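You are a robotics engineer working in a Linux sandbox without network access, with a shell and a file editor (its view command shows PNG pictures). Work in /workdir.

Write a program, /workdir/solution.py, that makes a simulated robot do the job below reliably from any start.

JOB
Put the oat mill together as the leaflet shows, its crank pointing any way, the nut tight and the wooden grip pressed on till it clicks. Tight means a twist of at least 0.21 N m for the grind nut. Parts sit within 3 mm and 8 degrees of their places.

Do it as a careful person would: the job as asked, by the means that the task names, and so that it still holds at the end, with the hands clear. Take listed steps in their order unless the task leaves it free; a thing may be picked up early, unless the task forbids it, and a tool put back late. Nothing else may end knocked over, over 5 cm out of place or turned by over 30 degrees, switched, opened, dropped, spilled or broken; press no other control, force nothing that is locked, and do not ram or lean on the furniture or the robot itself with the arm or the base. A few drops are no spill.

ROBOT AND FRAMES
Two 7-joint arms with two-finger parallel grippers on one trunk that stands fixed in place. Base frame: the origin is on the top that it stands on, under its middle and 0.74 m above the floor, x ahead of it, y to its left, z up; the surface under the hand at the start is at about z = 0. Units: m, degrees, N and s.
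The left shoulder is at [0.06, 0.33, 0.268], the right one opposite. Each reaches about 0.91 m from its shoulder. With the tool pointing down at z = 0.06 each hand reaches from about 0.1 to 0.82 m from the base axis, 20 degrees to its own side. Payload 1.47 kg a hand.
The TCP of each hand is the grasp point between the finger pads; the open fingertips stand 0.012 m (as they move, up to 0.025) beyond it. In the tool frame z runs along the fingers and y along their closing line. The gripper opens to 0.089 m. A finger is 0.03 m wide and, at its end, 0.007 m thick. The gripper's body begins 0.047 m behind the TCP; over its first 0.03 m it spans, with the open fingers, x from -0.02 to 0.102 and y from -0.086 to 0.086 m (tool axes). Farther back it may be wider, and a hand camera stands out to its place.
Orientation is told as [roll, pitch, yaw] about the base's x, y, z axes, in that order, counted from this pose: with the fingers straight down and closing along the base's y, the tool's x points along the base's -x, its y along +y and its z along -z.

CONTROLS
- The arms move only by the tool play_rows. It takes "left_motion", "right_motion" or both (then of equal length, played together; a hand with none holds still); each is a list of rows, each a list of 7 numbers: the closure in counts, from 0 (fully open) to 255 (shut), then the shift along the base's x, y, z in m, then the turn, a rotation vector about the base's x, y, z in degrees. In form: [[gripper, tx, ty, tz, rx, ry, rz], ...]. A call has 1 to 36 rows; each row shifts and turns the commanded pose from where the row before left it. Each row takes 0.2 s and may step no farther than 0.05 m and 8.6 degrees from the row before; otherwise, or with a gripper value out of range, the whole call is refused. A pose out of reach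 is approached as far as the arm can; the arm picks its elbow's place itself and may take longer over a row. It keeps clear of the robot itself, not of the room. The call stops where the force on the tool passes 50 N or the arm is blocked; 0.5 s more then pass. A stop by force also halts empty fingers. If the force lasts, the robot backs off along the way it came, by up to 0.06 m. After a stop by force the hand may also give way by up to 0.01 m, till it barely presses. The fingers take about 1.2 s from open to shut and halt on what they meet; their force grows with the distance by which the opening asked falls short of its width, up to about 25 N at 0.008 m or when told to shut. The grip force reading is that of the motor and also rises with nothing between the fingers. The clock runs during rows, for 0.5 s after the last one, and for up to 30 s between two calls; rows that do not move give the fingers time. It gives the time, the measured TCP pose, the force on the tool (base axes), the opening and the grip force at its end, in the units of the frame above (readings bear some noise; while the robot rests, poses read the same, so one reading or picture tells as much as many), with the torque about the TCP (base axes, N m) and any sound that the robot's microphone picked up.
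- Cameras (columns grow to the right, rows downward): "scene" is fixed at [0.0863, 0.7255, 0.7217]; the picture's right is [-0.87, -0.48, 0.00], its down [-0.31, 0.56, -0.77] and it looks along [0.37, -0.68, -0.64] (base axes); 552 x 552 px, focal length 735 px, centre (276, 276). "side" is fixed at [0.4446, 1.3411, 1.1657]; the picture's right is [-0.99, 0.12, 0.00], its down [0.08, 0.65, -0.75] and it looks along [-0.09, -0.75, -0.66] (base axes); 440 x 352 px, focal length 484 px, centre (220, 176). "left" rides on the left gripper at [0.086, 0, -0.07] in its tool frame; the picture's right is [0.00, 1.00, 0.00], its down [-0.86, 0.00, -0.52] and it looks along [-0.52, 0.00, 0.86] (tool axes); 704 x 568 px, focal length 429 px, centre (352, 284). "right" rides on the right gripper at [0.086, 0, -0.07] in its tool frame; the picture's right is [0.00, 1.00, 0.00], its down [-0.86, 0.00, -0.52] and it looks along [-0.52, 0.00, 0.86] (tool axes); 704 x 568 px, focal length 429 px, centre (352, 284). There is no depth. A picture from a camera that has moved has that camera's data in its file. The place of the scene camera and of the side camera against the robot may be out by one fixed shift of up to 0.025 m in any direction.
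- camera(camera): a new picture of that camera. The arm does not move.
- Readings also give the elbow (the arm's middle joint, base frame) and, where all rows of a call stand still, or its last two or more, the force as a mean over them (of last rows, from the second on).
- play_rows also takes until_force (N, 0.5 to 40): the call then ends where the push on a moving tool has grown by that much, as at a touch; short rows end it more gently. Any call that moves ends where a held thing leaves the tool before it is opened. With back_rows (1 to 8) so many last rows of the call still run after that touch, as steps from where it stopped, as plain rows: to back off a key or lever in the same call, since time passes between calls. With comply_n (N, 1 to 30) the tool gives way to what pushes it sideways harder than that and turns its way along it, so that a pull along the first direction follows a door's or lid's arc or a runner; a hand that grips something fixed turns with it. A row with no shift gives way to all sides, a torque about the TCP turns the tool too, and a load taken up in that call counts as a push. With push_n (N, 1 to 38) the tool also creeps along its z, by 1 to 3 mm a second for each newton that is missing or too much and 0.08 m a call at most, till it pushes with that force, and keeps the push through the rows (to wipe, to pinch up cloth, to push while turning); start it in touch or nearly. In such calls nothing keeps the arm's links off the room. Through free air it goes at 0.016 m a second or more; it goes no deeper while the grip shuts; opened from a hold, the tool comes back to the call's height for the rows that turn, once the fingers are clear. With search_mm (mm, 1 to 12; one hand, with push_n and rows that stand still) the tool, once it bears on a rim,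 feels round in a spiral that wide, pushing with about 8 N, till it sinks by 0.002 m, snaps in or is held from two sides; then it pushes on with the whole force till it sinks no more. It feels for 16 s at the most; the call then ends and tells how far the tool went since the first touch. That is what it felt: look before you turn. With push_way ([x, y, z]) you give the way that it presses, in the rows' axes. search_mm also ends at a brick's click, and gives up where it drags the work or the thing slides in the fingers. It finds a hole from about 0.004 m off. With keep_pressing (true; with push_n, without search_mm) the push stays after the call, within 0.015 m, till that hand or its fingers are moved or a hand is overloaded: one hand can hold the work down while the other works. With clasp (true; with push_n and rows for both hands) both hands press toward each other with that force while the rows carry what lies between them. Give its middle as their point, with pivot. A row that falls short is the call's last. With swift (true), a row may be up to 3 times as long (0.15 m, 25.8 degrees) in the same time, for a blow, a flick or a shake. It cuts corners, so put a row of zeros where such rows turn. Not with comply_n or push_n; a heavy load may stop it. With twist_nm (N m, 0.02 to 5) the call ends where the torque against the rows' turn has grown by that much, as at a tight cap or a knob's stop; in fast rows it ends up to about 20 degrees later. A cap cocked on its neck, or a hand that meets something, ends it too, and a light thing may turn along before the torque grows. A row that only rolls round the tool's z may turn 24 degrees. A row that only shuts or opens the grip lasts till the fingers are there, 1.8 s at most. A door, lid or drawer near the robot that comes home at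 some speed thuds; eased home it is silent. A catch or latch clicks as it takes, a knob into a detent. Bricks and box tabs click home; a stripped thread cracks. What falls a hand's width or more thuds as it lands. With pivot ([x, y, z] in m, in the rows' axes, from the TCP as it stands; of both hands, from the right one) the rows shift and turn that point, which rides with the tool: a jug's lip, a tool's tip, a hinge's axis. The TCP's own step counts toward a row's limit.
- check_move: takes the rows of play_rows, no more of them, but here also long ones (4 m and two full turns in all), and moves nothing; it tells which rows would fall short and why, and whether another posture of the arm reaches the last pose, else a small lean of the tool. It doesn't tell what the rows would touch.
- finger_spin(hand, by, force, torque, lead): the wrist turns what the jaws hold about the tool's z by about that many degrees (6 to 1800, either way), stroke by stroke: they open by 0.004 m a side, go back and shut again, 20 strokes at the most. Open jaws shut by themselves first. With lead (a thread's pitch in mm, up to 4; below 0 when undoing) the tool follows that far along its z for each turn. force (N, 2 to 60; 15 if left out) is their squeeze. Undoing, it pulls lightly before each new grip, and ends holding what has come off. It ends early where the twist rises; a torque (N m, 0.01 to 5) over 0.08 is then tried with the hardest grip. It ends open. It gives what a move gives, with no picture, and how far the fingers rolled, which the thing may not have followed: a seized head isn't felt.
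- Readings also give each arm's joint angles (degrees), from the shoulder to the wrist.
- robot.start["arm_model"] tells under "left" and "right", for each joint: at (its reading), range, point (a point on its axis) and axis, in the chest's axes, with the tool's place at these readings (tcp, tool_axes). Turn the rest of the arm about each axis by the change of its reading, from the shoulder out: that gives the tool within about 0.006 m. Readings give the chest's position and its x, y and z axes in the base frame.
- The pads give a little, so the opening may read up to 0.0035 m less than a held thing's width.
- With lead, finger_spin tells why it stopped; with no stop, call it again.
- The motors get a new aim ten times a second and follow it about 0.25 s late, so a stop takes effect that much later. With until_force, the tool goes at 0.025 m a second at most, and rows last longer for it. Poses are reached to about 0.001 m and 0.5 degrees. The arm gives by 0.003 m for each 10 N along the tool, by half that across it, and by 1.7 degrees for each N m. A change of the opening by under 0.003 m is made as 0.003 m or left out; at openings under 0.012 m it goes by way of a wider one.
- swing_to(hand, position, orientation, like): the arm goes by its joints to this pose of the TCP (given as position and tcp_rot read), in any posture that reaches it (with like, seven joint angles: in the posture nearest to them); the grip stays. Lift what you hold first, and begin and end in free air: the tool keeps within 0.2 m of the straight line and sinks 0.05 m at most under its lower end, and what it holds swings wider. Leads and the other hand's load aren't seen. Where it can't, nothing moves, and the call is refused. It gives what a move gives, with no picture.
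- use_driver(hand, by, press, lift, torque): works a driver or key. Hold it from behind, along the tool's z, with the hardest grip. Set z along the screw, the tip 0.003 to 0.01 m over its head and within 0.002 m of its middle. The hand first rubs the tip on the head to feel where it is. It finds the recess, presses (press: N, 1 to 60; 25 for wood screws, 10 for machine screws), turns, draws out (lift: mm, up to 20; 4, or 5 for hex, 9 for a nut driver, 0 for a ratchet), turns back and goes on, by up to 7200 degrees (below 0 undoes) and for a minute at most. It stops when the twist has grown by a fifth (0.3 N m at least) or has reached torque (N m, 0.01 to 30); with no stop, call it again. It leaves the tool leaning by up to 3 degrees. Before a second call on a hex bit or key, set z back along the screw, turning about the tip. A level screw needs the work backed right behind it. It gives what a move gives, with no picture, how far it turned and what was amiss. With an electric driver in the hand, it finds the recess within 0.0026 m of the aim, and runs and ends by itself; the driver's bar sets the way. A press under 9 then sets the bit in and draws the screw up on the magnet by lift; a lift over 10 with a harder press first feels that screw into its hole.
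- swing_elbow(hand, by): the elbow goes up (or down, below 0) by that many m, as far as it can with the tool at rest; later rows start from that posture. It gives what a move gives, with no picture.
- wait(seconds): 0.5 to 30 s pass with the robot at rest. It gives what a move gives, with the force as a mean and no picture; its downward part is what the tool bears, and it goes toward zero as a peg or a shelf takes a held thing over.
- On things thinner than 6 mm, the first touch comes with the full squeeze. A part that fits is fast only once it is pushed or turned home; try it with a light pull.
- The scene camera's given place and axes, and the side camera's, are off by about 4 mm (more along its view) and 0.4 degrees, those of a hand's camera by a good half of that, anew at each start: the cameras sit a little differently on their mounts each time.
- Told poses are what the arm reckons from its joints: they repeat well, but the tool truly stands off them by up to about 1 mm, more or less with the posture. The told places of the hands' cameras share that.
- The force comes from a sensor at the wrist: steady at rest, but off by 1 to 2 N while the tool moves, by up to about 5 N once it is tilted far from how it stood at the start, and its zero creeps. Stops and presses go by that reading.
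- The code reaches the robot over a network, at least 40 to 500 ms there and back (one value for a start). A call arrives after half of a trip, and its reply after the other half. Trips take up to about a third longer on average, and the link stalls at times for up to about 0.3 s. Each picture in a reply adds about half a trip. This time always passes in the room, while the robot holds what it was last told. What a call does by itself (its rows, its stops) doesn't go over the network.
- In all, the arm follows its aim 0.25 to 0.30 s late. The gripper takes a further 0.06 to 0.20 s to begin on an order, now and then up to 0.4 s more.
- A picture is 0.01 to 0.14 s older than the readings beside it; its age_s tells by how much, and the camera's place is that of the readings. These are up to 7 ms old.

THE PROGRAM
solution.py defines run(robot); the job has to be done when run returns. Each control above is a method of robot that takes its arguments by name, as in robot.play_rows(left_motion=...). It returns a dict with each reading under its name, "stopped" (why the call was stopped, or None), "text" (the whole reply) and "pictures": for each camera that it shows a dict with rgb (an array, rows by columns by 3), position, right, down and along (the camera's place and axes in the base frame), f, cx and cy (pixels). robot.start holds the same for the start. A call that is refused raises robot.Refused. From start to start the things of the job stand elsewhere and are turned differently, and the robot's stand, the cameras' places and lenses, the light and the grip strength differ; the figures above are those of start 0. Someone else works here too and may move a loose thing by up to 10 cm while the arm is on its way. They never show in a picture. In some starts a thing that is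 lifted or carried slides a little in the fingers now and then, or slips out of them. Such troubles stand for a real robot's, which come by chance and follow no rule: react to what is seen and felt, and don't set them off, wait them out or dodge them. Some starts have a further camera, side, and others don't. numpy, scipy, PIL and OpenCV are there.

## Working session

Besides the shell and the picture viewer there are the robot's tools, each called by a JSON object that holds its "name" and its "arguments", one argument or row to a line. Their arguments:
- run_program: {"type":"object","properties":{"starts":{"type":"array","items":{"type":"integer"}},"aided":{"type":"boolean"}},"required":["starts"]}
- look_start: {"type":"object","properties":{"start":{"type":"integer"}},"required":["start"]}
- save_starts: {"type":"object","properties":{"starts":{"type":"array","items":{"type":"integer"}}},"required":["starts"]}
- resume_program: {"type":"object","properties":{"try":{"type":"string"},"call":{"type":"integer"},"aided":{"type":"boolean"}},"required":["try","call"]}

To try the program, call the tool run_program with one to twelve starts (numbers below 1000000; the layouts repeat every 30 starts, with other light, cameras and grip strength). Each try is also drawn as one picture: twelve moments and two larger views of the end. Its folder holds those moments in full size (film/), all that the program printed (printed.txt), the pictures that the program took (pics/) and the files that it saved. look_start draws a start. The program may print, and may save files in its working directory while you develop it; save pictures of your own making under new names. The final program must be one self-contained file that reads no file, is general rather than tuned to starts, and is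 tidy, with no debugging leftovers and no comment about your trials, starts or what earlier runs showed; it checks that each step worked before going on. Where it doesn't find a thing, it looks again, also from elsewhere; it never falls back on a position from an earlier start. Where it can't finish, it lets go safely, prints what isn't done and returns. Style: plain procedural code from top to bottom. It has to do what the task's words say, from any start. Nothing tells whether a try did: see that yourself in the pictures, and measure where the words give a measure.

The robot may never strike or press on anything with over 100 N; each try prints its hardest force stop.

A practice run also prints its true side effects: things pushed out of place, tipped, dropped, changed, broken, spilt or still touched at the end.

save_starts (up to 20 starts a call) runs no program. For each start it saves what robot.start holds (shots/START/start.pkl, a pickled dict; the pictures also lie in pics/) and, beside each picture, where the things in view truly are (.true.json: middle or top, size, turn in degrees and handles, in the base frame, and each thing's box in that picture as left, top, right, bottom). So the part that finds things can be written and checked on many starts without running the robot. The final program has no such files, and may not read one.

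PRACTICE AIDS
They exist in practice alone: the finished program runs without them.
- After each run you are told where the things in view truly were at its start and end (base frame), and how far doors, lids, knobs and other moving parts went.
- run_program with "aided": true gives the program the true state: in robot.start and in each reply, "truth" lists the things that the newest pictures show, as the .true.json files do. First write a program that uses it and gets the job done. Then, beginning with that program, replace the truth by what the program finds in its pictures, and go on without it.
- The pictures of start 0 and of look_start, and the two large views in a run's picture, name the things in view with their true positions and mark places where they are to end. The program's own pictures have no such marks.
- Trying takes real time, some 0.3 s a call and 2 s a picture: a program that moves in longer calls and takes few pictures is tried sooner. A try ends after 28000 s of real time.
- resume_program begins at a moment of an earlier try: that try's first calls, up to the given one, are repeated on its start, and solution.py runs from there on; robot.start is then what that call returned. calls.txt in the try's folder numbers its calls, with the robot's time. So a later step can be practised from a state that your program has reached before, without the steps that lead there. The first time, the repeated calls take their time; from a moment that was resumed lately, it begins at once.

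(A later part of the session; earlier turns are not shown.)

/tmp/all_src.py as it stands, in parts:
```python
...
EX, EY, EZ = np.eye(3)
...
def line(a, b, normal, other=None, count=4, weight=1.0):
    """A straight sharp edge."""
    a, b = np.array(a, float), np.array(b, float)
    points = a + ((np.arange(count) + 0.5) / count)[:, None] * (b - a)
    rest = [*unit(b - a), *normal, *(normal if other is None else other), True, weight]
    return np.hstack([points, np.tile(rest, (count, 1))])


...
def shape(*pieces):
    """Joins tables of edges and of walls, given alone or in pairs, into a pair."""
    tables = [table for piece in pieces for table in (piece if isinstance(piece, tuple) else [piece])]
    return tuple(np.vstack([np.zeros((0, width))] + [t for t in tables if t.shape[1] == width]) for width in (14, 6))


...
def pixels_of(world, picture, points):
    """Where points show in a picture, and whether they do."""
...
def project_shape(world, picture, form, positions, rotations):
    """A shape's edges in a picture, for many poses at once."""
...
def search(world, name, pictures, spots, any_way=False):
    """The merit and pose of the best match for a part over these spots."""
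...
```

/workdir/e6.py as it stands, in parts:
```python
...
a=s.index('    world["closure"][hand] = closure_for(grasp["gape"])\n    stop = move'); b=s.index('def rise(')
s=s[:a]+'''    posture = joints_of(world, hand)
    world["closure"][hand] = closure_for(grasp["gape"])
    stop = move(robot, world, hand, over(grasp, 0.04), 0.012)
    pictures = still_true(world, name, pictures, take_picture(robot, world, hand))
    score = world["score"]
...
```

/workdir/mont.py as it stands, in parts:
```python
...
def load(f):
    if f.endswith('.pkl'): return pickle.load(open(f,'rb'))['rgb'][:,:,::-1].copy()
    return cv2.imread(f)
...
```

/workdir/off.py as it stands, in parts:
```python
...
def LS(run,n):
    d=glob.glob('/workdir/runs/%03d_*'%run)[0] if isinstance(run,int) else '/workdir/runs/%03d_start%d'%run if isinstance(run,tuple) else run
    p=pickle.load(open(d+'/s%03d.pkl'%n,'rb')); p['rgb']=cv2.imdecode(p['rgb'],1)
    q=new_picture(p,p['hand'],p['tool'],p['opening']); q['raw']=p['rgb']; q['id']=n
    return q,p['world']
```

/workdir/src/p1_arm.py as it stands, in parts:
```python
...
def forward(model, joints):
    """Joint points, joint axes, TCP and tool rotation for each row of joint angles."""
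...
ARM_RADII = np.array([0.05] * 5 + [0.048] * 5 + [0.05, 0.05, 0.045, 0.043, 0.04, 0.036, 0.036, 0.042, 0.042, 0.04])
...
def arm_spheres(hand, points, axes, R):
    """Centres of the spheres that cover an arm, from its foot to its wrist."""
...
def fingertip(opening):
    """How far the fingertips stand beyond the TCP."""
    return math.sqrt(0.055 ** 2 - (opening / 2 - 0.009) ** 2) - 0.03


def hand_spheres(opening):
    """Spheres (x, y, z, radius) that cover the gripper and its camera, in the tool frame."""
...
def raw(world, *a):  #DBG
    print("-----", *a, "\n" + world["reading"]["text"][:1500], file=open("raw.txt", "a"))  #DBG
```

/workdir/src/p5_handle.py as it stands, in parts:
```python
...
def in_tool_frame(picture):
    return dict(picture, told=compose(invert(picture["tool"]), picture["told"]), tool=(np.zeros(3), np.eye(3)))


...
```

{"name": "resume_program", "arguments": {
  "try": "runs/026_start8",
  "call": 185,
  "aided": true
}}

```text
start 8: the program ran to its end; ended at 921 s after 264 calls; force stops 0; side effects: none; picture: runs/028_start8/film.png
truly, at the start (base frame, m): mill stand middle [0.201, -0.116, 0.085], turned -153.0 degrees; flour pan middle [0.347, 0.276, 0.023], turned -157.0 degrees; grey bed stone middle [0.206, 0.088, 0.019], turned 137.0 degrees; square drive sleeve middle [0.368, -0.445, 0.044], turned -90.0 degrees; beige runner stone middle [0.141, 0.224, 0.011], turned 131.0 degrees; copper hopper middle [0.298, -0.344, 0.026], turned 51.0 degrees; black crank middle [0.368, -0.324, 0.033], turned -90.0 degrees; white collar middle [0.167, -0.348, 0.011], turned 41.0 degrees; grind nut middle [0.213, -0.305, 0.018], turned -90.0 degrees; wooden grip middle [0.405, -0.435, 0.023], turned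 46.0 degrees; teal washcloth middle [0.255, -0.58, 0.023], its own corners [[0.25, -0.589, 0.003], [0.363, -0.602, 0.005], [0.304, -0.633, 0.036], [0.126, -0.607, 0.003]], 26% lying open; parts board middle [0.293, -0.375, 0.013], turned -90.0 degrees; oat mill leaflet middle [0.542, -0.143, 0.133], turned -88.0 degrees; parts board middle [0.293, 0.175, 0.005], turned -90.0 degrees
truly, at the end (base frame, m): mill stand middle [0.201, -0.115, 0.085], turned -153.0 degrees; flour pan middle [0.202, -0.116, 0.031], turned 16.0 degrees; grey bed stone middle [0.201, -0.115, 0.065], turned 137.0 degrees; square drive sleeve middle [0.201, -0.116, 0.108], turned -32.0 degrees; beige runner stone middle [0.201, -0.116, 0.085], turned 150.0 degrees; copper hopper middle [0.201, -0.116, 0.112], turned 149.0 degrees; black crank middle [0.226, -0.131, 0.141], turned -32.0 degrees; white collar middle [0.161, -0.347, 0.009], turned 30.0 degrees; grind nut middle [0.271, -0.317, 0.018], turned -88.0 degrees; wooden grip middle [0.407, -0.43, 0.023], turned 71.0 degrees
Mishap: the fingers can't get round the white collar
Mishap: the arm does not get over the white collar
Mishap: the arm does not get over the white collar
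Mishap: the arm does not get over the white collar
Mishap: the arm does not get over the white collar
Mishap: the arm does not get over the white collar
Mishap: the arm does not get over the white collar
Stopped, as the arm does not get over the white collar. Not done: white collar, grind nut, wooden grip.
```

```bash
cd /workdir && grep -v "mounts\|fingers 0\|move miss.*None$" runs/028_start8/log.txt | cut -c1-170 | head -80
```

```text
===== collar t 413.3
DUMP collar t 413.3
  posture right 3.81 2.0 [-46. -44.  61. 165.  26.  74. 140.] path 1
  picture 43 right t 421.0 cpu 1 20:31:03
  look at collar 1.0 [ 169.4 -347.9    7.6] [-0.63 -0.01  0.78] -179.9 moved 1.8 ERR [-0.4  0.   0.1] tilt 38/40
  posture right 17.51 13.99 [  4. -62. -54. 169. -26.  88.  10.] path 3
  posture right 18.01 14.49 [  4. -62. -54. 169. -26.  88.  10.] path 1
 grasp collar right (330, -60, True) direct False 13.99 of 2 total 17.51 [  4. -62. -54. 169. -26.  88.  10.] 0.0887
  picture 44 right t 431.6 cpu 1 20:31:11
  look at collar 0.75 [ 169.3 -348.     7.5] [-0.62  0.01  0.79] -179.9 moved 0.0 ERR [-0.4  0.   0.1] tilt 38/40
  look at collar 0.91 [ 172.2 -349.4    7.9] [-0.65 -0.01  0.76] -179.8 moved 3.0 ERR [ 2.2 -1.4  0.3] tilt 40/40
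  picture 45 right t 434.7 cpu 2 20:31:14
  look at collar 0.91 [ 172.2 -349.6    8. ] [-0.65 -0.03  0.76] -179.8 moved 0.3 ERR [ 2.3 -1.7  0.4] tilt 40/40
  picture 46 right t 441.4 cpu 2 20:31:19
  at grasp None 0.1 [-0.1 -0.5 -0.2]
  posture right 3.73 2.5 [  29.  -42.  -61.  164.  -26.   74. -142.] path 3
  picture 47 right t 453.9 cpu 3 20:31:29
  look at collar 0.93 [ 170.1 -347.2    7.6] [-0.62  0.    0.78] -179.7 moved 3.3 ERR [0.3 0.8 0.1] tilt 38/40
  posture right 21.06 17.91 [  6. -63. -55. 169. -27.  89.  12.] path 3
  posture right 21.56 18.41 [  6. -63. -55. 169. -27.  89.  12.] path 3
  posture right 0.52 0.0 [ 34. -38.  -9. 103. -26. 118.  96.] path 3
  posture left 17.22 15.32 [57. 42. 24. 84.  9. 50. 79.] path 1
 grasp collar left (15, -60, True) direct False 13.82 of 2 total 17.22 [57. 42. 24. 84.  9. 50. 79.] 0.0887
  picture 48 left t 471.8 cpu 3 20:31:42
  look at collar 0.89 [ 170.4 -347.3    7.4] [-0.65  0.01  0.76] -179.7 moved 0.4 ERR [ 0.5  0.8 -0.2] tilt 40/40
  picture 49 left t 475.6 cpu 4 20:31:46
  look at collar 0.88 [ 170.3 -347.4    7.5] [-0.64  0.01  0.77] -179.7 moved 0.2 ERR [ 0.5  0.7 -0. ] tilt 39/40
    move miss [ 0.   1.7 10.3  0.2 -1.1  0.1] stopped in row 1 (left hand): the arm was blocked (arm near the robot's body); the command
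  picture 50 left t 478.1 cpu 4 20:31:49
  at grasp stopped in row 1 (left hand): the arm was blocked (arm near the robot's body); the commanded pose is now the measured one 0.66 [0.2 1.2 0.2]
  posture left 0.48 0.0 [  2. -38.   5. 105. -16. 112.  80.] path 3
  posture right 3.92 2.0 [-47. -43.  61. 165.  26.  74. 142.] path 1
  picture 51 right t 494.7 cpu 5 20:32:01
  look at collar 1.0 [ 169.8 -347.9    7.6] [-0.62 -0.01  0.78] -179.7 moved 0.8 ERR [-0.   0.1  0.1] tilt 38/40
  posture right 21.42 17.99 [  5. -61. -54. 169. -26.  88.  10.] path 3
  posture right 21.92 18.49 [  5. -61. -54. 169. -26.  88.  10.] path 1
 grasp collar right (330, -60, True) direct False 13.99 of 1 total 21.42 [  5. -61. -54. 169. -26.  88.  10.] 0.0887
  picture 52 right t 505.5 cpu 6 20:32:10
  look at collar 0.85 [ 169.9 -347.8    5. ] [-0.63 -0.02  0.78] -179.7 moved 2.5 ERR [ 0.   0.2 -2.5] tilt 39/40
  posture right 3.89 2.5 [  28.  -43.  -61.  165.  -26.   73. -142.] path 3
  picture 53 right t 514.4 cpu 6 20:32:18
  look at collar 0.93 [ 170.1 -347.     7.5] [-0.62 -0.    0.79] -179.7 moved 2.7 ERR [0.3 1.  0.1] tilt 38/40
  posture right 24.88 21.94 [  7. -62. -55. 169. -27.  89.  12.] path 3
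 grasp collar right (330, -60, True) direct False 13.94 of 1 total 24.88 [  7. -62. -55. 169. -27.  89.  12.] 0.0887
  picture 54 right t 523.3 cpu 7 20:32:25
  look at collar 0.83 [ 170.1 -347.     5. ] [-0.63 -0.01  0.78] -179.6 moved 2.6 ERR [ 0.3  0.9 -2.5] tilt 38/40
  posture right 3.87 2.5 [  28.  -43.  -61.  165.  -26.   73. -141.] path 3
  picture 55 right t 532.1 cpu 8 20:32:32
  look at collar 0.93 [ 170.2 -347.2    7.5] [-0.62  0.01  0.79] -179.6 moved 2.5 ERR [0.4 0.9 0. ] tilt 38/40
  posture right 28.99 25.85 [  6. -63. -55. 169. -27.  89.  13.] path 3
  posture right 29.49 26.35 [  6. -63. -55. 169. -27.  89.  13.] path 3
  posture right 0.52 0.0 [ 34. -38.  -9. 103. -26. 118.  96.] path 3
  posture left 20.99 19.25 [56. 42. 26. 84.  9. 49. 78.] path 3
 grasp collar left (15, -60, True) direct False 13.75 of 2 total 20.99 [56. 42. 26. 84.  9. 49. 78.] 0.0887
  picture 56 left t 554.7 cpu 10 20:32:50
  look at collar 0.89 [ 170.5 -347.3    7.6] [-0.65  0.01  0.76] -179.6 moved 0.3 ERR [ 0.6  0.7 -0. ] tilt 40/40
    move miss [ 0.8  2.4 13.   0.1  1.  -0.3] stopped in row 4 (left hand): the arm was blocked (arm near the robot's body); the command
  picture 57 left t 557.8 cpu 10 20:32:54
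  look at collar 0.9 [ 170.5 -347.4    7.7] [-0.64  0.01  0.77] -179.6 moved 0.2 ERR [0.6 0.6 0.2] tilt 40/40
  posture left 0.48 0.0 [  2. -38.   5. 105. -16. 112.  80.] path 3
  posture right 3.91 2.0 [-47. -43.  61. 165.  26.  74. 142.] path 1
  picture 58 right t 573.4 cpu 11 20:33:04
  look at collar 1.01 [ 169.6 -347.8    7.5] [-0.62 -0.    0.78] -179.6 moved 0.9 ERR [-0.2  0.2  0.1] tilt 38/40
  posture right 29.42 25.97 [  5. -61. -54. 169. -26.  88.  10.] path 3
  posture right 29.92 26.47 [  5. -61. -54. 169. -26.  88.  10.] path 1
  posture right 0.35 0.0 [-45. -43.  26. 102.   1. 110.  66.] path 3
 grasp collar right (330, -60, True) direct False 13.97 of 1 total 29.42 [  5. -61. -54. 169. -26.  88.  10.] 0.0887
  picture 59 right t 583.9 cpu 11 20:33:13
  look at collar 0.77 [ 169.9 -348.2    6.2] [-0.65  0.06  0.76] -179.6 moved 1.5 ERR [-0.   0.1 -1.4] tilt 40/40
  posture right 3.71 2.0 [  35.  -39.  -59.  164.  -26.   74. -148.] path 3
  picture 60 right t 592.8 cpu 12 20:33:20
  look at collar 0.96 [ 170.  -347.3    7.5] [-0.62  0.01  0.78] -179.7 moved 1.6 ERR [0.2 0.7 0. ] tilt 38/40
  posture right 32.96 29.86 [  8. -66. -57. 169. -29.  91.  15.] path 3
  posture right 33.46 30.36 [  8. -66. -57. 169. -29.  91.  15.] path 3
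  posture right 0.51 0.0 [ 34. -38.  -9. 103. -26. 118.  96.] path 3
  posture left 25.07 23.28 [56. 42. 25. 84.  9. 49. 78.] path 3
 grasp collar left (15, -60, True) direct False 13.78 of 2 total 25.07 [56. 42. 25. 84.  9. 49. 78.] 0.0887
  picture 61 left t 615.3 cpu 14 20:33:37
  look at collar 0.89 [ 170.3 -347.4    7.4] [-0.65  0.01  0.76] -179.6 moved 0.4 ERR [ 0.4  0.6 -0.2] tilt 40/40
  picture 62 left t 619.2 cpu 14 20:33:40
```

```bash
cd /workdir && cat > t_g.py <<'E'
exec(open('off.py').read())
import re,ast
w=pickle.load(open('runs/026_start8/world_collar.pkl','rb'))
def gaps(hand,q,op):
    P,A,tcp,R=forward(w['model'][hand],q); L=arm_spheres(hand,P,A,R)[0]
    b=hand_spheres(op); H=b[:,:3]@R[0].T+tcp[0]
    mine=np.vstack([L[9:],H]); rm=np.concatenate([ARM_RADII[9:],b[:,3]])
    d=np.hypot(mine[:,0]-0.06,mine[:,1]+0.33)-rm; d[mine[:,2]>0.3]=1
    out=[]
    for i in np.argsort(d)[:3]: out.append('%s z%.3f d%.3f'%(i+9 if i<11 else tuple((b[i-11]*1000).round().astype(int).tolist()),mine[i,2],d[i]))
    return ' | '.join(out)
for f in ('runs/026_start8/raw.txt','runs/028_start8/raw.txt'):
  for blk in open(f).read().split('-----'):
    m=re.search(r'\((left|right) hand\): the arm was blocked \(([^)]*)\)',blk) or re.search(r'(left|right) hand out of reach.*would meet ([^;]*);',blk)
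    if not m: continue
    h=m[1]; q=np.array(ast.literal_eval(re.search(h+r'_joint angles: (\[.*\])',blk)[1])); op=float(re.search(h+r'_grip_width: (.*)',blk)[1])
    print(h[0],m[2][:12],q.round().astype(int),op,gaps(h,q,op))
E
python3 t_g.py | awk '!s[$0]++' | cut -c1-210 | awk 'NR%2==0 || /^l/' | head -50
```

```text
r the robot's  [-17  21  45 141 175 -63  20] 0.0 (94, 0, -85, 21) z0.237 d0.087 | (12, -4, 21, 4) z0.103 d0.097 | (12, 4, 21, 4) z0.103 d0.100
r the robot's  [ 41 -97 -72 179 -60 109  43] 0.0428 (-49, -7, -92, 12) z0.166 d0.068 | (-49, 7, -92, 12) z0.166 d0.071 | (-49, -7, -114, 12) z0.187 d0.075
r arm near the [  66  -82  -78  163  -49  108 -127] 0.0424 (94, 0, -85, 21) z0.208 d0.059 | (12, 25, 21, 4) z0.074 d0.083 | (12, 25, 13, 4) z0.081 d0.088
r arm near the [ 50 -84 -69 174 -54 102  46] 0.0424 (-49, -7, -92, 12) z0.176 d0.080 | (-12, -25, 21, 4) z0.057 d0.082 | (-49, 7, -92, 12) z0.176 d0.082
r hand on the  [  7 -36 -13 175 -10  69   6] 0.0428 (-12, -25, 21, 4) z0.059 d0.081 | (-12, -25, 13, 4) z0.066 d0.085 | (-4, -25, 21, 4) z0.055 d0.088
r hand on the  [ 15 -55 -27 181 -23  74  15] 0.042 (-49, -7, -92, 12) z0.176 d0.075 | (-49, 7, -92, 12) z0.176 d0.077 | (-12, -24, 21, 4) z0.057 d0.081
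r the robot's  [ 26 -66 -48 181 -40  82  25] 0.0424 (-49, -7, -92, 12) z0.170 d0.072 | (-49, 7, -92, 12) z0.171 d0.075 | (-49, -7, -114, 12) z0.191 d0.079
r arm near the [-29 -42  28 172  14  76 -19] 0.042 (-12, -24, 21, 4) z0.080 d0.082 | (-12, -24, 13, 4) z0.087 d0.085 | (-4, -24, 21, 4) z0.076 d0.089
r the robot's  [ 29 -75 -52 181 -44  89  30] 0.042 (-49, -7, -92, 12) z0.175 d0.069 | (-49, 7, -92, 12) z0.175 d0.071 | (-49, -7, -114, 12) z0.196 d0.075
r arm near the [  4 -36 -18 172  -9  75   2] 0.0424 (-12, -25, 21, 4) z0.080 d0.082 | (-12, -25, 13, 4) z0.087 d0.085 | (-12, 25, 21, 4) z0.078 d0.088
r hand on the  [ 24 -67 -43 181 -37  82  24] 0.042 (-49, -7, -92, 12) z0.176 d0.071 | (-49, 7, -92, 12) z0.177 d0.073 | (-49, -7, -114, 12) z0.197 d0.078
r arm near the [ 30 -62 -49 179 -39  81  27] 0.042 (-49, -7, -92, 12) z0.173 d0.077 | (-49, 7, -92, 12) z0.174 d0.079 | (-12, -24, 21, 4) z0.054 d0.081
r hand on the  [ 25 -68 -45 181 -38  83  25] 0.0424 (-49, -7, -92, 12) z0.176 d0.071 | (-49, 7, -92, 12) z0.176 d0.073 | (-49, -7, -114, 12) z0.197 d0.077
r hand on the  [ 24 -66 -44 181 -37  82  24] 0.0424 (-49, -7, -92, 12) z0.176 d0.071 | (-49, 7, -92, 12) z0.176 d0.074 | (-49, -7, -114, 12) z0.197 d0.078
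r arm near the [ 18 -51 -30 176 -22  78  14] 0.042 (-12, -24, 21, 4) z0.076 d0.081 | (-12, -24, 13, 4) z0.083 d0.084 | (-49, -7, -92, 12) z0.193 d0.084
r hand on the  [ 26 -69 -46 181 -39  84  26] 0.0428 (-49, -7, -92, 12) z0.175 d0.070 | (-49, 7, -92, 12) z0.176 d0.073 | (-49, -7, -114, 12) z0.196 d0.077
r arm near the [ 25 -54 -38 175 -27  80  18] 0.0424 (-12, -25, 21, 4) z0.076 d0.081 | (-12, -25, 13, 4) z0.083 d0.084 | (-49, -7, -92, 12) z0.194 d0.085
r hand on the  [ 23 -66 -42 181 -35  81  22] 0.0424 (-49, -7, -92, 12) z0.177 d0.072 | (-49, 7, -92, 12) z0.177 d0.074 | (-49, -7, -114, 12) z0.198 d0.078
r hand on the  [ 25 -67 -44 181 -38  83  25] 0.0424 (-49, -7, -92, 12) z0.175 d0.071 | (-49, 7, -92, 12) z0.176 d0.073 | (-49, -7, -114, 12) z0.196 d0.077
r hand on the  [ 25 -66 -43 181 -36  82  25] 0.0424 (-49, -7, -92, 12) z0.176 d0.071 | (-49, 7, -92, 12) z0.177 d0.073 | (-49, -7, -114, 12) z0.197 d0.078
r the robot's  [-23 -51  29 180  18  71 -16] 0.0428 (-49, -7, -92, 12) z0.175 d0.080 | (-49, 7, -92, 12) z0.176 d0.081 | (-12, -25, 21, 4) z0.056 d0.081
r the robot's  [  96  -38 -105  150  152  -59   33] 0.0424 (94, 0, -85, 21) z0.197 d0.055 | (12, -25, 21, 4) z0.062 d0.085 | (12, 25, 21, 4) z0.068 d0.085
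r hand on the  [ 20 -61 -37 181 -31  78  20] 0.0424 (-49, -7, -92, 12) z0.176 d0.073 | (-49, 7, -92, 12) z0.176 d0.075 | (-49, -7, -114, 12) z0.197 d0.080
r arm near the [ 19 -50 -29 176 -21  78  14] 0.0424 (-12, -25, 21, 4) z0.076 d0.081 | (-12, -25, 13, 4) z0.083 d0.084 | (-49, -7, -92, 12) z0.194 d0.085
l arm near the [59 46 23 83  7 45 79] 0.0424 (-49, -7, -92, 12) z0.176 d0.077 | (-49, 7, -92, 12) z0.179 d0.078 | (-12, -25, 21, 4) z0.056 d0.080
l arm near the [58 45 24 83  8 47 78] 0.042 (-49, -7, -92, 12) z0.190 d0.079 | (-49, 7, -92, 12) z0.192 d0.080 | (-12, -24, 21, 4) z0.070 d0.081
l the robot's  [60 51 22 81  7 42 77] 0.0424 (-49, -7, -92, 12) z0.140 d0.077 | (-49, 7, -92, 12) z0.142 d0.080 | (-12, -25, 21, 4) z0.020 d0.081
r hand on the  [ -8 -35   5 178   0  61  -5] 0.042 (-12, -24, 21, 4) z0.039 d0.082 | (-12, -24, 13, 4) z0.046 d0.085 | (-49, -7, -92, 12) z0.157 d0.088
```

```bash
cd /workdir && python3 - <<'E'
exec(open('off.py').read())
ims=[]
for s,n in ((0,4),(5,1),(8,5),(2,2)):
    p,w=LS((26,s),n); _,w=LS((26,s),60)
    q=in_tool_frame(p); print(p['opening'],p['f'],q['told'][0],fingertip(p['opening']))
    k=2.2; M=np.array([[k,0,0],[0,k,-k*335]])
    raw=(255*(p['raw'][:,:,::-1]/255.)**0.55).astype(np.uint8)
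    im=cv2.warpAffine(raw,M,(520,520),flags=cv2.INTER_CUBIC)
    tip=fingertip(p['opening']); h=p['opening']/2
    pts=np.array([(x,-h-y,tip-z) for x in (-0.015,0.015) for y in (0,0.007) for z in (0,0.01,0.02,0.03,0.04)])
    for u in pixels_of(w,q,pts)[0]: cv2.circle(im,tuple((M@[*u,1]).round().astype(int).tolist()),2,(255,0,0),-1)
    ims.append(im)
cv2.imwrite('v/a.png',np.vstack([np.hstack(ims[:2]),np.hstack(ims[2:])]))
E
```

```text
0.0887 429.4 [ 0.0852 -0.0006 -0.0692] 0.012135228728464266
0.0887 429.4 [ 0.0854  0.0005 -0.0709] 0.012135228728464266
0.0888 429.4 [ 0.0851 -0.0007 -0.0702] 0.012093229859444145
0.0888 429.4 [ 0.0855  0.0004 -0.0705] 0.012093229859444145
```

View /workdir/v/a.png

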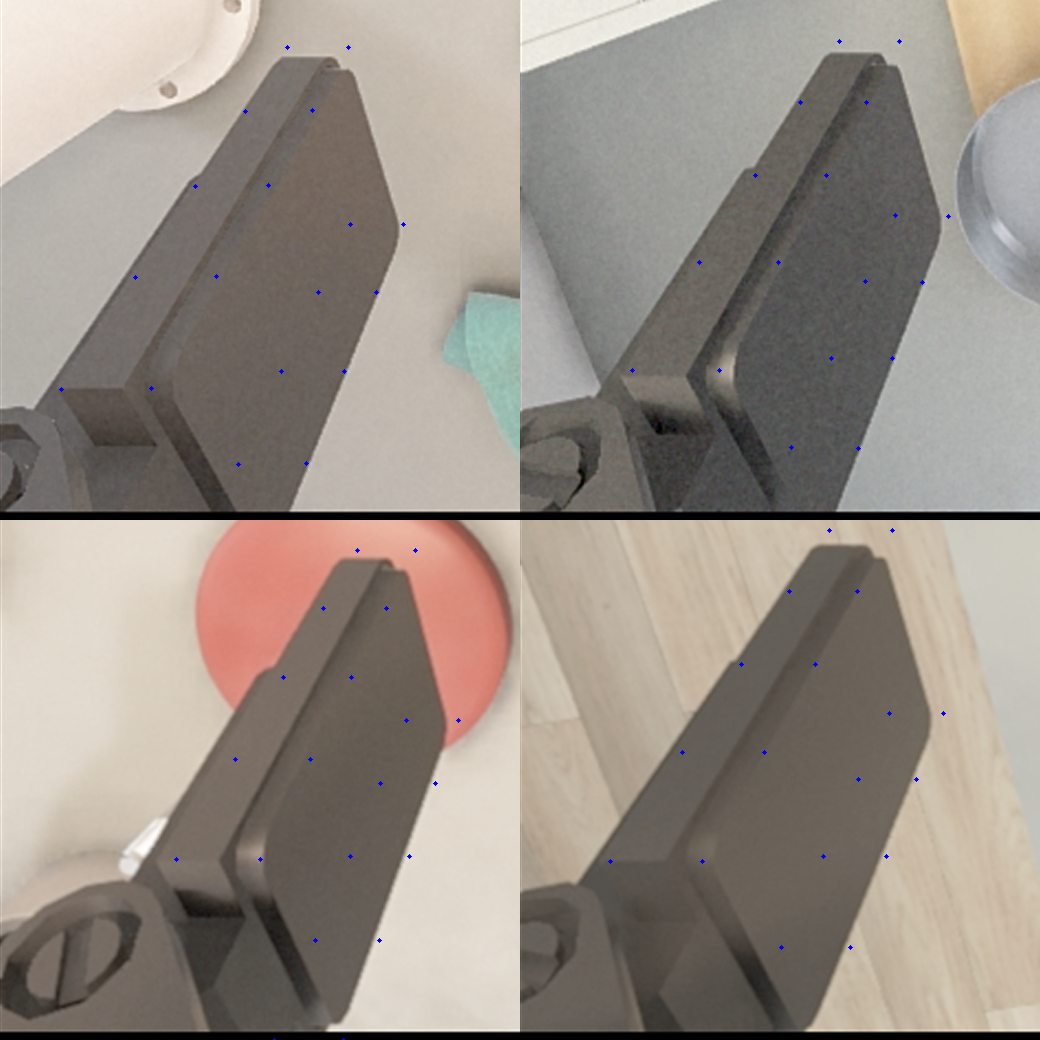

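```bash
cd /workdir && cat > t_h.py <<'E'
exec(open('off.py').read())
def lines(a,b,c,d,e,op):
    h=op/2; tip=0.0121
    return [[line((-a,s*h,tip-0.005),(-a,s*h,tip-0.033),EX,count=8) for s in (-1,1)],
            [line((-0.011,s*h,tip-b),(0.011,s*h,tip-b),EX,count=8) for s in (-1,1)],
            [line((c,s*(h+d),tip-0.004),(c,s*(h+d),tip-0.016),EX,count=6) for s in (-1,1)],
            [line((c,s*(h+0.0035),tip-e),(c,s*(h+0.006),tip-e),EX,count=3) for s in (-1,1)]]
P=(0.0146,0.0015,0.015,0.007,0.0017)
D=[]
for s in (0,1,2,3,4,5,6,8):
    _,w=LS((26,s),45)
    for n in (2,5):
        p,_=LS((26,s),n); p['fingers']=p['fingers']*0; q=in_tool_frame(p); row=[]
        for L in lines(*P,p['opening']):
            for l in L:
                seen=project_shape(w,q,shape(l),np.zeros((1,3)),np.eye(3)[None])
                px,nn=seen['pixels'][0],seen['normals'][0]
                # the strongest dark-to-light step
                st=np.arange(-14,14.1,0.5); at=px[:,None]+st[:,None]*nn[:,None]
                prof=cv2.remap(p['features'][...,0].copy(),at.astype(np.float32),None,cv2.INTER_LINEAR).mean(0)
                g=np.abs(prof[2:]-prof[:-2]); row.append(st[1:-1][g.argmax()])
        D.append(row); print(s,p['hand'][0],q['told'][0].round(4),(w['mount'][p['hand']][0]*1000).round(1),row and np.array(row))
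D=np.array(D); print(np.median(D,0),D.std(0))
base=[project_shape(w,q,shape(L[0]),np.zeros((1,3)),np.eye(3)[None]) for L in lines(*P,p['opening'])]
for k,j in enumerate((0,1,3,4)):
    Q=list(P); Q[j]+=0.001
    s2=project_shape(w,q,shape(lines(*Q,p['opening'])[k][0]),np.zeros((1,3)),np.eye(3)[None])
    print(j,'px per mm',((s2['pixels']-base[k]['pixels'])*base[k]['normals']).sum(-1).mean())
E
python3 t_h.py
```

```text
0 l [ 0.0852  0.0007 -0.0708] [-1.4 -1.7  2.3] [-2.   1.   5.  -2.  -4.5  3.5  3.5 -1.5]
0 r [ 0.0845 -0.0006 -0.0694] [ 5.   0.  -1.6] [ 1.   3.5 -1.  -6.  -1.   6.   0.  -3.5]
1 l [ 0.0855  0.0007 -0.0709] [0.2 1.  0. ] [ 1.5  2.   0.  -4.5  0.5  3.5  2.5 -3. ]
1 r [ 0.0851 -0.0006 -0.0693] [ 0.5  0.5 -6.7] [-5.  -0.5  5.5  2.  11.   1.   0.   1.5]
2 l [ 0.0855  0.0004 -0.0705] [0.3 3.1 0.9] [-1.5 -1.5  3.   0.5 -2.5 -1.   2.5 -2. ]
2 r [ 0.0848 -0.0001 -0.0695] [ 0.8 -0.8 -4.3] [-0.5  4.   2.  -5.  -2.5  6.   2.  -1.5]
3 l [ 0.0856  0.0005 -0.0708] [-1.9 -2.1  1.8] [-3.5 -0.5  5.   1.  -6.   1.   1.5  0.5]
3 r [ 0.0849 -0.0007 -0.0693] [1.4 0.1 0.5] [-2.5  1.   2.   0.5 -6.   3.5 -1.   3. ]
4 l [ 0.0854  0.0004 -0.0705] [-0.5  1.4 -1.5] [ 2.5  1.5 -3.  -1.5  2.   2.5 -0.5 -1. ]
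4 r [ 0.0851 -0.0005 -0.0695] [-0.3 -0.3 -2.3] [-2.   0.5  4.5 -1.  -3.5  1.5  4.  -1.5]
5 l [ 0.0853  0.0008 -0.0716] [ 1.1 -0.7 -2.3] [  3.5   8.5   0.  -10.5   0.5  11.    3.   -3. ]
5 r [ 0.0847 -0.0004 -0.0696] [-0.4 -0.2 -0.1] [ 1.5  5.5  1.  -8.  -1.5  8.5  2.  -2. ]
6 l [ 0.0859  0.0004 -0.0708] [-1.9 -1.6  2.8] [-1.   3.5  3.5 -5.5 -4.   6.5  2.  -2. ]
6 r [ 0.0851 -0.0009 -0.0704] [ 0.5 -2.1 -7.8] [ -6.   -1.    8.    2.  -10.    2.    1.5   2.5]
8 l [ 0.0856  0.0009 -0.071 ] [-2.6 -1.  -2.3] [-1.5  3.5  3.  -5.  -4.   6.   1.5 -1.5]
8 r [ 0.0851 -0.0007 -0.0702] [-0.7 -0.2 -6.7] [-2.   6.   3.  -4.5 -5.5  9.   0.   2.5]
[-1.5   1.75  3.   -3.25 -3.    3.5   1.75 -1.5 ] [2.5262 2.715  2.6822 3.5946 4.4891 3.2221 1.4194 2.0384]
0 px per mm 1.4916044735520768
1 px per mm 1.7344590623442613
3 px per mm -3.546229976554502
4 px per mm 2.5429765768024297
```

```bash
cd /workdir && wc -l src/*.py && cat mk.sh && cat res.sh && tail -n 60 runs/028_start8/log.txt | cut -c1-220
```

```text
    84 src/p0_head.py
   381 src/p1_arm.py
   184 src/p2_shapes.py
   194 src/p3_vision.py
   323 src/p4_find.py
   653 src/p5_handle.py
   314 src/p6_job.py
    12 src/x_check.py
    55 src/x_close.py
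    28 src/x_fine.py
    17 src/x_nut.py
    25 src/x_survey.py
    25 src/x_swing.py
  2295 total
./build.sh p0_head.py p1_arm.py p2_shapes.py p3_vision.py p4_find.py p5_handle.py p6_job.py
#!/bin/bash
# res.sh RUN TAG [experiment file] : builds solution.py to resume from world_TAG.pkl; prints the call number
./mk.sh
[ -n "$3" ] && cat src/$3 >> solution.py
python3 - "$1" "$2" <<'P'
import sys,glob,base64,zlib,pickle
d=[x for x in glob.glob("/workdir/runs/%03d_*"%int(sys.argv[1].split(":")[0])) if ":" not in sys.argv[1] or x.endswith("start"+sys.argv[1].split(":")[1])][0]
b=open(d+'/world_%s.pkl'%sys.argv[2],'rb').read()
open('/workdir/solution.py','a').write('import base64,zlib\nRESUME=zlib.decompress(base64.b64decode(%r))\n'%base64.b64encode(zlib.compress(b)))
t=pickle.loads(b)['reading']['t']
L=[l.split() for l in open(d+'/calls.txt') if l.strip() and l.split()[0].isdigit()]
print(d,'t',t,[' '.join(l) for l in L if abs(float(l[1])-t)<0.7])
P
  posture right 4.27 2.0 [-45. -44.  61. 166.  27.  74. 141.] path 3
    fingers 0.0887 0 0.0888
  picture 82 right t 842.0 cpu 51 20:36:59
  look at collar 1.0 [ 162.9 -346.8    5.4] [-0.44 -0.01  0.9 ] -179.9 moved 1.8 ERR [-0.1  0.2  0.5] tilt 26/27
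  posture right 22.32 17.33 [ 105.  -38. -113.  141.  160.  -71.   26.] path 1
  posture right 22.82 17.83 [ 105.  -38. -113.  141.  160.  -71.   26.] path 1
  posture right 0.35 0.0 [-44. -43.  25. 102.   1. 110.  66.] path 3
  posture left 23.85 20.47 [69. 62. 13. 42. 12. 83. 74.] path None
  posture left 24.04 20.47 [ 55.  72.  60.  41. -32.  87.  88.] path None
  posture left 24.09 20.47 [ 84.  65. -30.  39.  49.  91.  64.] path None
  posture left 30.36 28.02 [59. 47. 18. 75. 25. 59. 70.] path None
 grasp collar right (165, 70, True) direct False 14.33 of 8 total 22.32 [ 105.  -38. -113.  141.  160.  -71.   26.] 0.0887
MISHAP the arm does not get over the white collar
DUMP mishap4 t 849.0
  posture right 4.11 2.0 [-44. -45.  61. 166.  27.  74. 140.] path 3
  picture 83 right t 860.4 cpu 57 20:37:17
  look at collar 1.0 [ 162.8 -346.8    5.5] [-0.44 -0.02  0.9 ] -179.9 moved 0.2 ERR [-0.2  0.1  0.5] tilt 26/27
  posture right 22.28 17.29 [ 104.  -38. -113.  141.  159.  -71.   26.] path 1
  posture right 22.78 17.79 [ 104.  -38. -113.  141.  159.  -71.   26.] path 1
  posture right 0.36 0.0 [-46. -43.  26. 102.   1. 110.  65.] path 3
  posture left 24.12 20.56 [69. 62. 12. 42. 12. 83. 74.] path None
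  posture left 24.3 20.56 [ 55.  72.  60.  40. -32.  87.  88.] path None
  posture left 24.36 20.56 [ 84.  65. -30.  39.  48.  91.  64.] path None
 grasp collar right (165, 70, True) direct False 14.29 of 9 total 22.28 [ 104.  -38. -113.  141.  159.  -71.   26.] 0.0887
MISHAP the arm does not get over the white collar
DUMP mishap5 t 867.4
  posture right 4.12 2.0 [-44. -45.  61. 166.  27.  74. 140.] path 3
  picture 84 right t 876.9 cpu 63 20:37:33
  look at collar 0.98 [ 163.  -346.8    5.3] [-0.44  0.    0.9 ] -179.9 moved 0.2 ERR [-0.   0.2  0.4] tilt 25/27
  posture right 23.36 18.25 [ 106.  -37. -114.  141.  160.  -71.   27.] path 1
  posture right 23.86 18.75 [ 106.  -37. -114.  141.  160.  -71.   27.] path 1
  posture right 0.35 0.0 [-44. -42.  25. 102.   0. 110.  67.] path 3
  posture left 23.59 20.3 [68. 61. 13. 45. 13. 82. 73.] path None
  posture left 23.78 20.3 [ 53.  72.  61.  44. -32.  85.  88.] path 3
 grasp collar right (165, 70, True) direct False 15.25 of 8 total 23.36 [ 106.  -37. -114.  141.  160.  -71.   27.] 0.0887
MISHAP the arm does not get over the white collar
DUMP mishap6 t 884.2
  posture right 4.06 2.0 [-45. -44.  60. 166.  27.  74. 141.] path 3
  picture 85 right t 891.8 cpu 66 20:37:47
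  look at collar 1.0 [ 162.8 -346.9    5.4] [-0.44 -0.01  0.9 ] -179.9 moved 0.2 ERR [-0.1  0.   0.4] tilt 26/27
  posture right 22.33 17.32 [ 105.  -38. -113.  141.  160.  -71.   27.] path 1
  posture right 22.83 17.82 [ 105.  -38. -113.  141.  160.  -71.   27.] path 1
  posture right 0.35 0.0 [-45. -43.  26. 102.   1. 110.  66.] path 3
  posture left 23.91 20.47 [69. 62. 13. 43. 12. 83. 74.] path None
  posture left 24.1 20.47 [ 54.  72.  60.  42. -32.  86.  88.] path None
  posture left 24.15 20.47 [ 84.  64. -30.  41.  49.  91.  63.] path None
  posture left 26.63 23.02 [64. 75. 31. 24.  3. 93. 76.] path None
 grasp collar right (165, 70, True) direct False 14.32 of 8 total 22.33 [ 105.  -38. -113.  141.  160.  -71.   27.] 0.0887
MISHAP the arm does not get over the white collar
DUMP mishap7 t 900.6
  posture right 4.09 2.0 [-44. -45.  61. 166.  27.  74. 141.] path 3
  picture 86 right t 912.4 cpu 72 20:38:06
  look at collar 0.97 [ 162.7 -346.8    5.5] [-0.45 -0.02  0.89] -179.9 moved 0.2 ERR [-0.3  0.1  0.5] tilt 26/27
  posture right 20.82 15.83 [ 103.  -38. -112.  142.  159.  -71.   27.] path 1
  posture right 21.32 16.33 [ 103.  -38. -112.  142.  159.  -71.   27.] path 1
  posture right 0.35 0.0 [-45. -43.  25. 102.   1. 110.  66.] path 3
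  posture left 24.16 20.65 [69. 62. 12. 41. 12. 84. 74.] path None
  posture left 24.34 20.65 [ 55.  72.  59.  40. -32.  87.  88.] path None
  posture left 24.39 20.65 [ 84.  65. -29.  39.  47.  91.  65.] path None
 grasp collar right (165, 70, True) direct False 12.83 of 9 total 20.82 [ 103.  -38. -112.  142.  159.  -71.   27.] 0.0887
```

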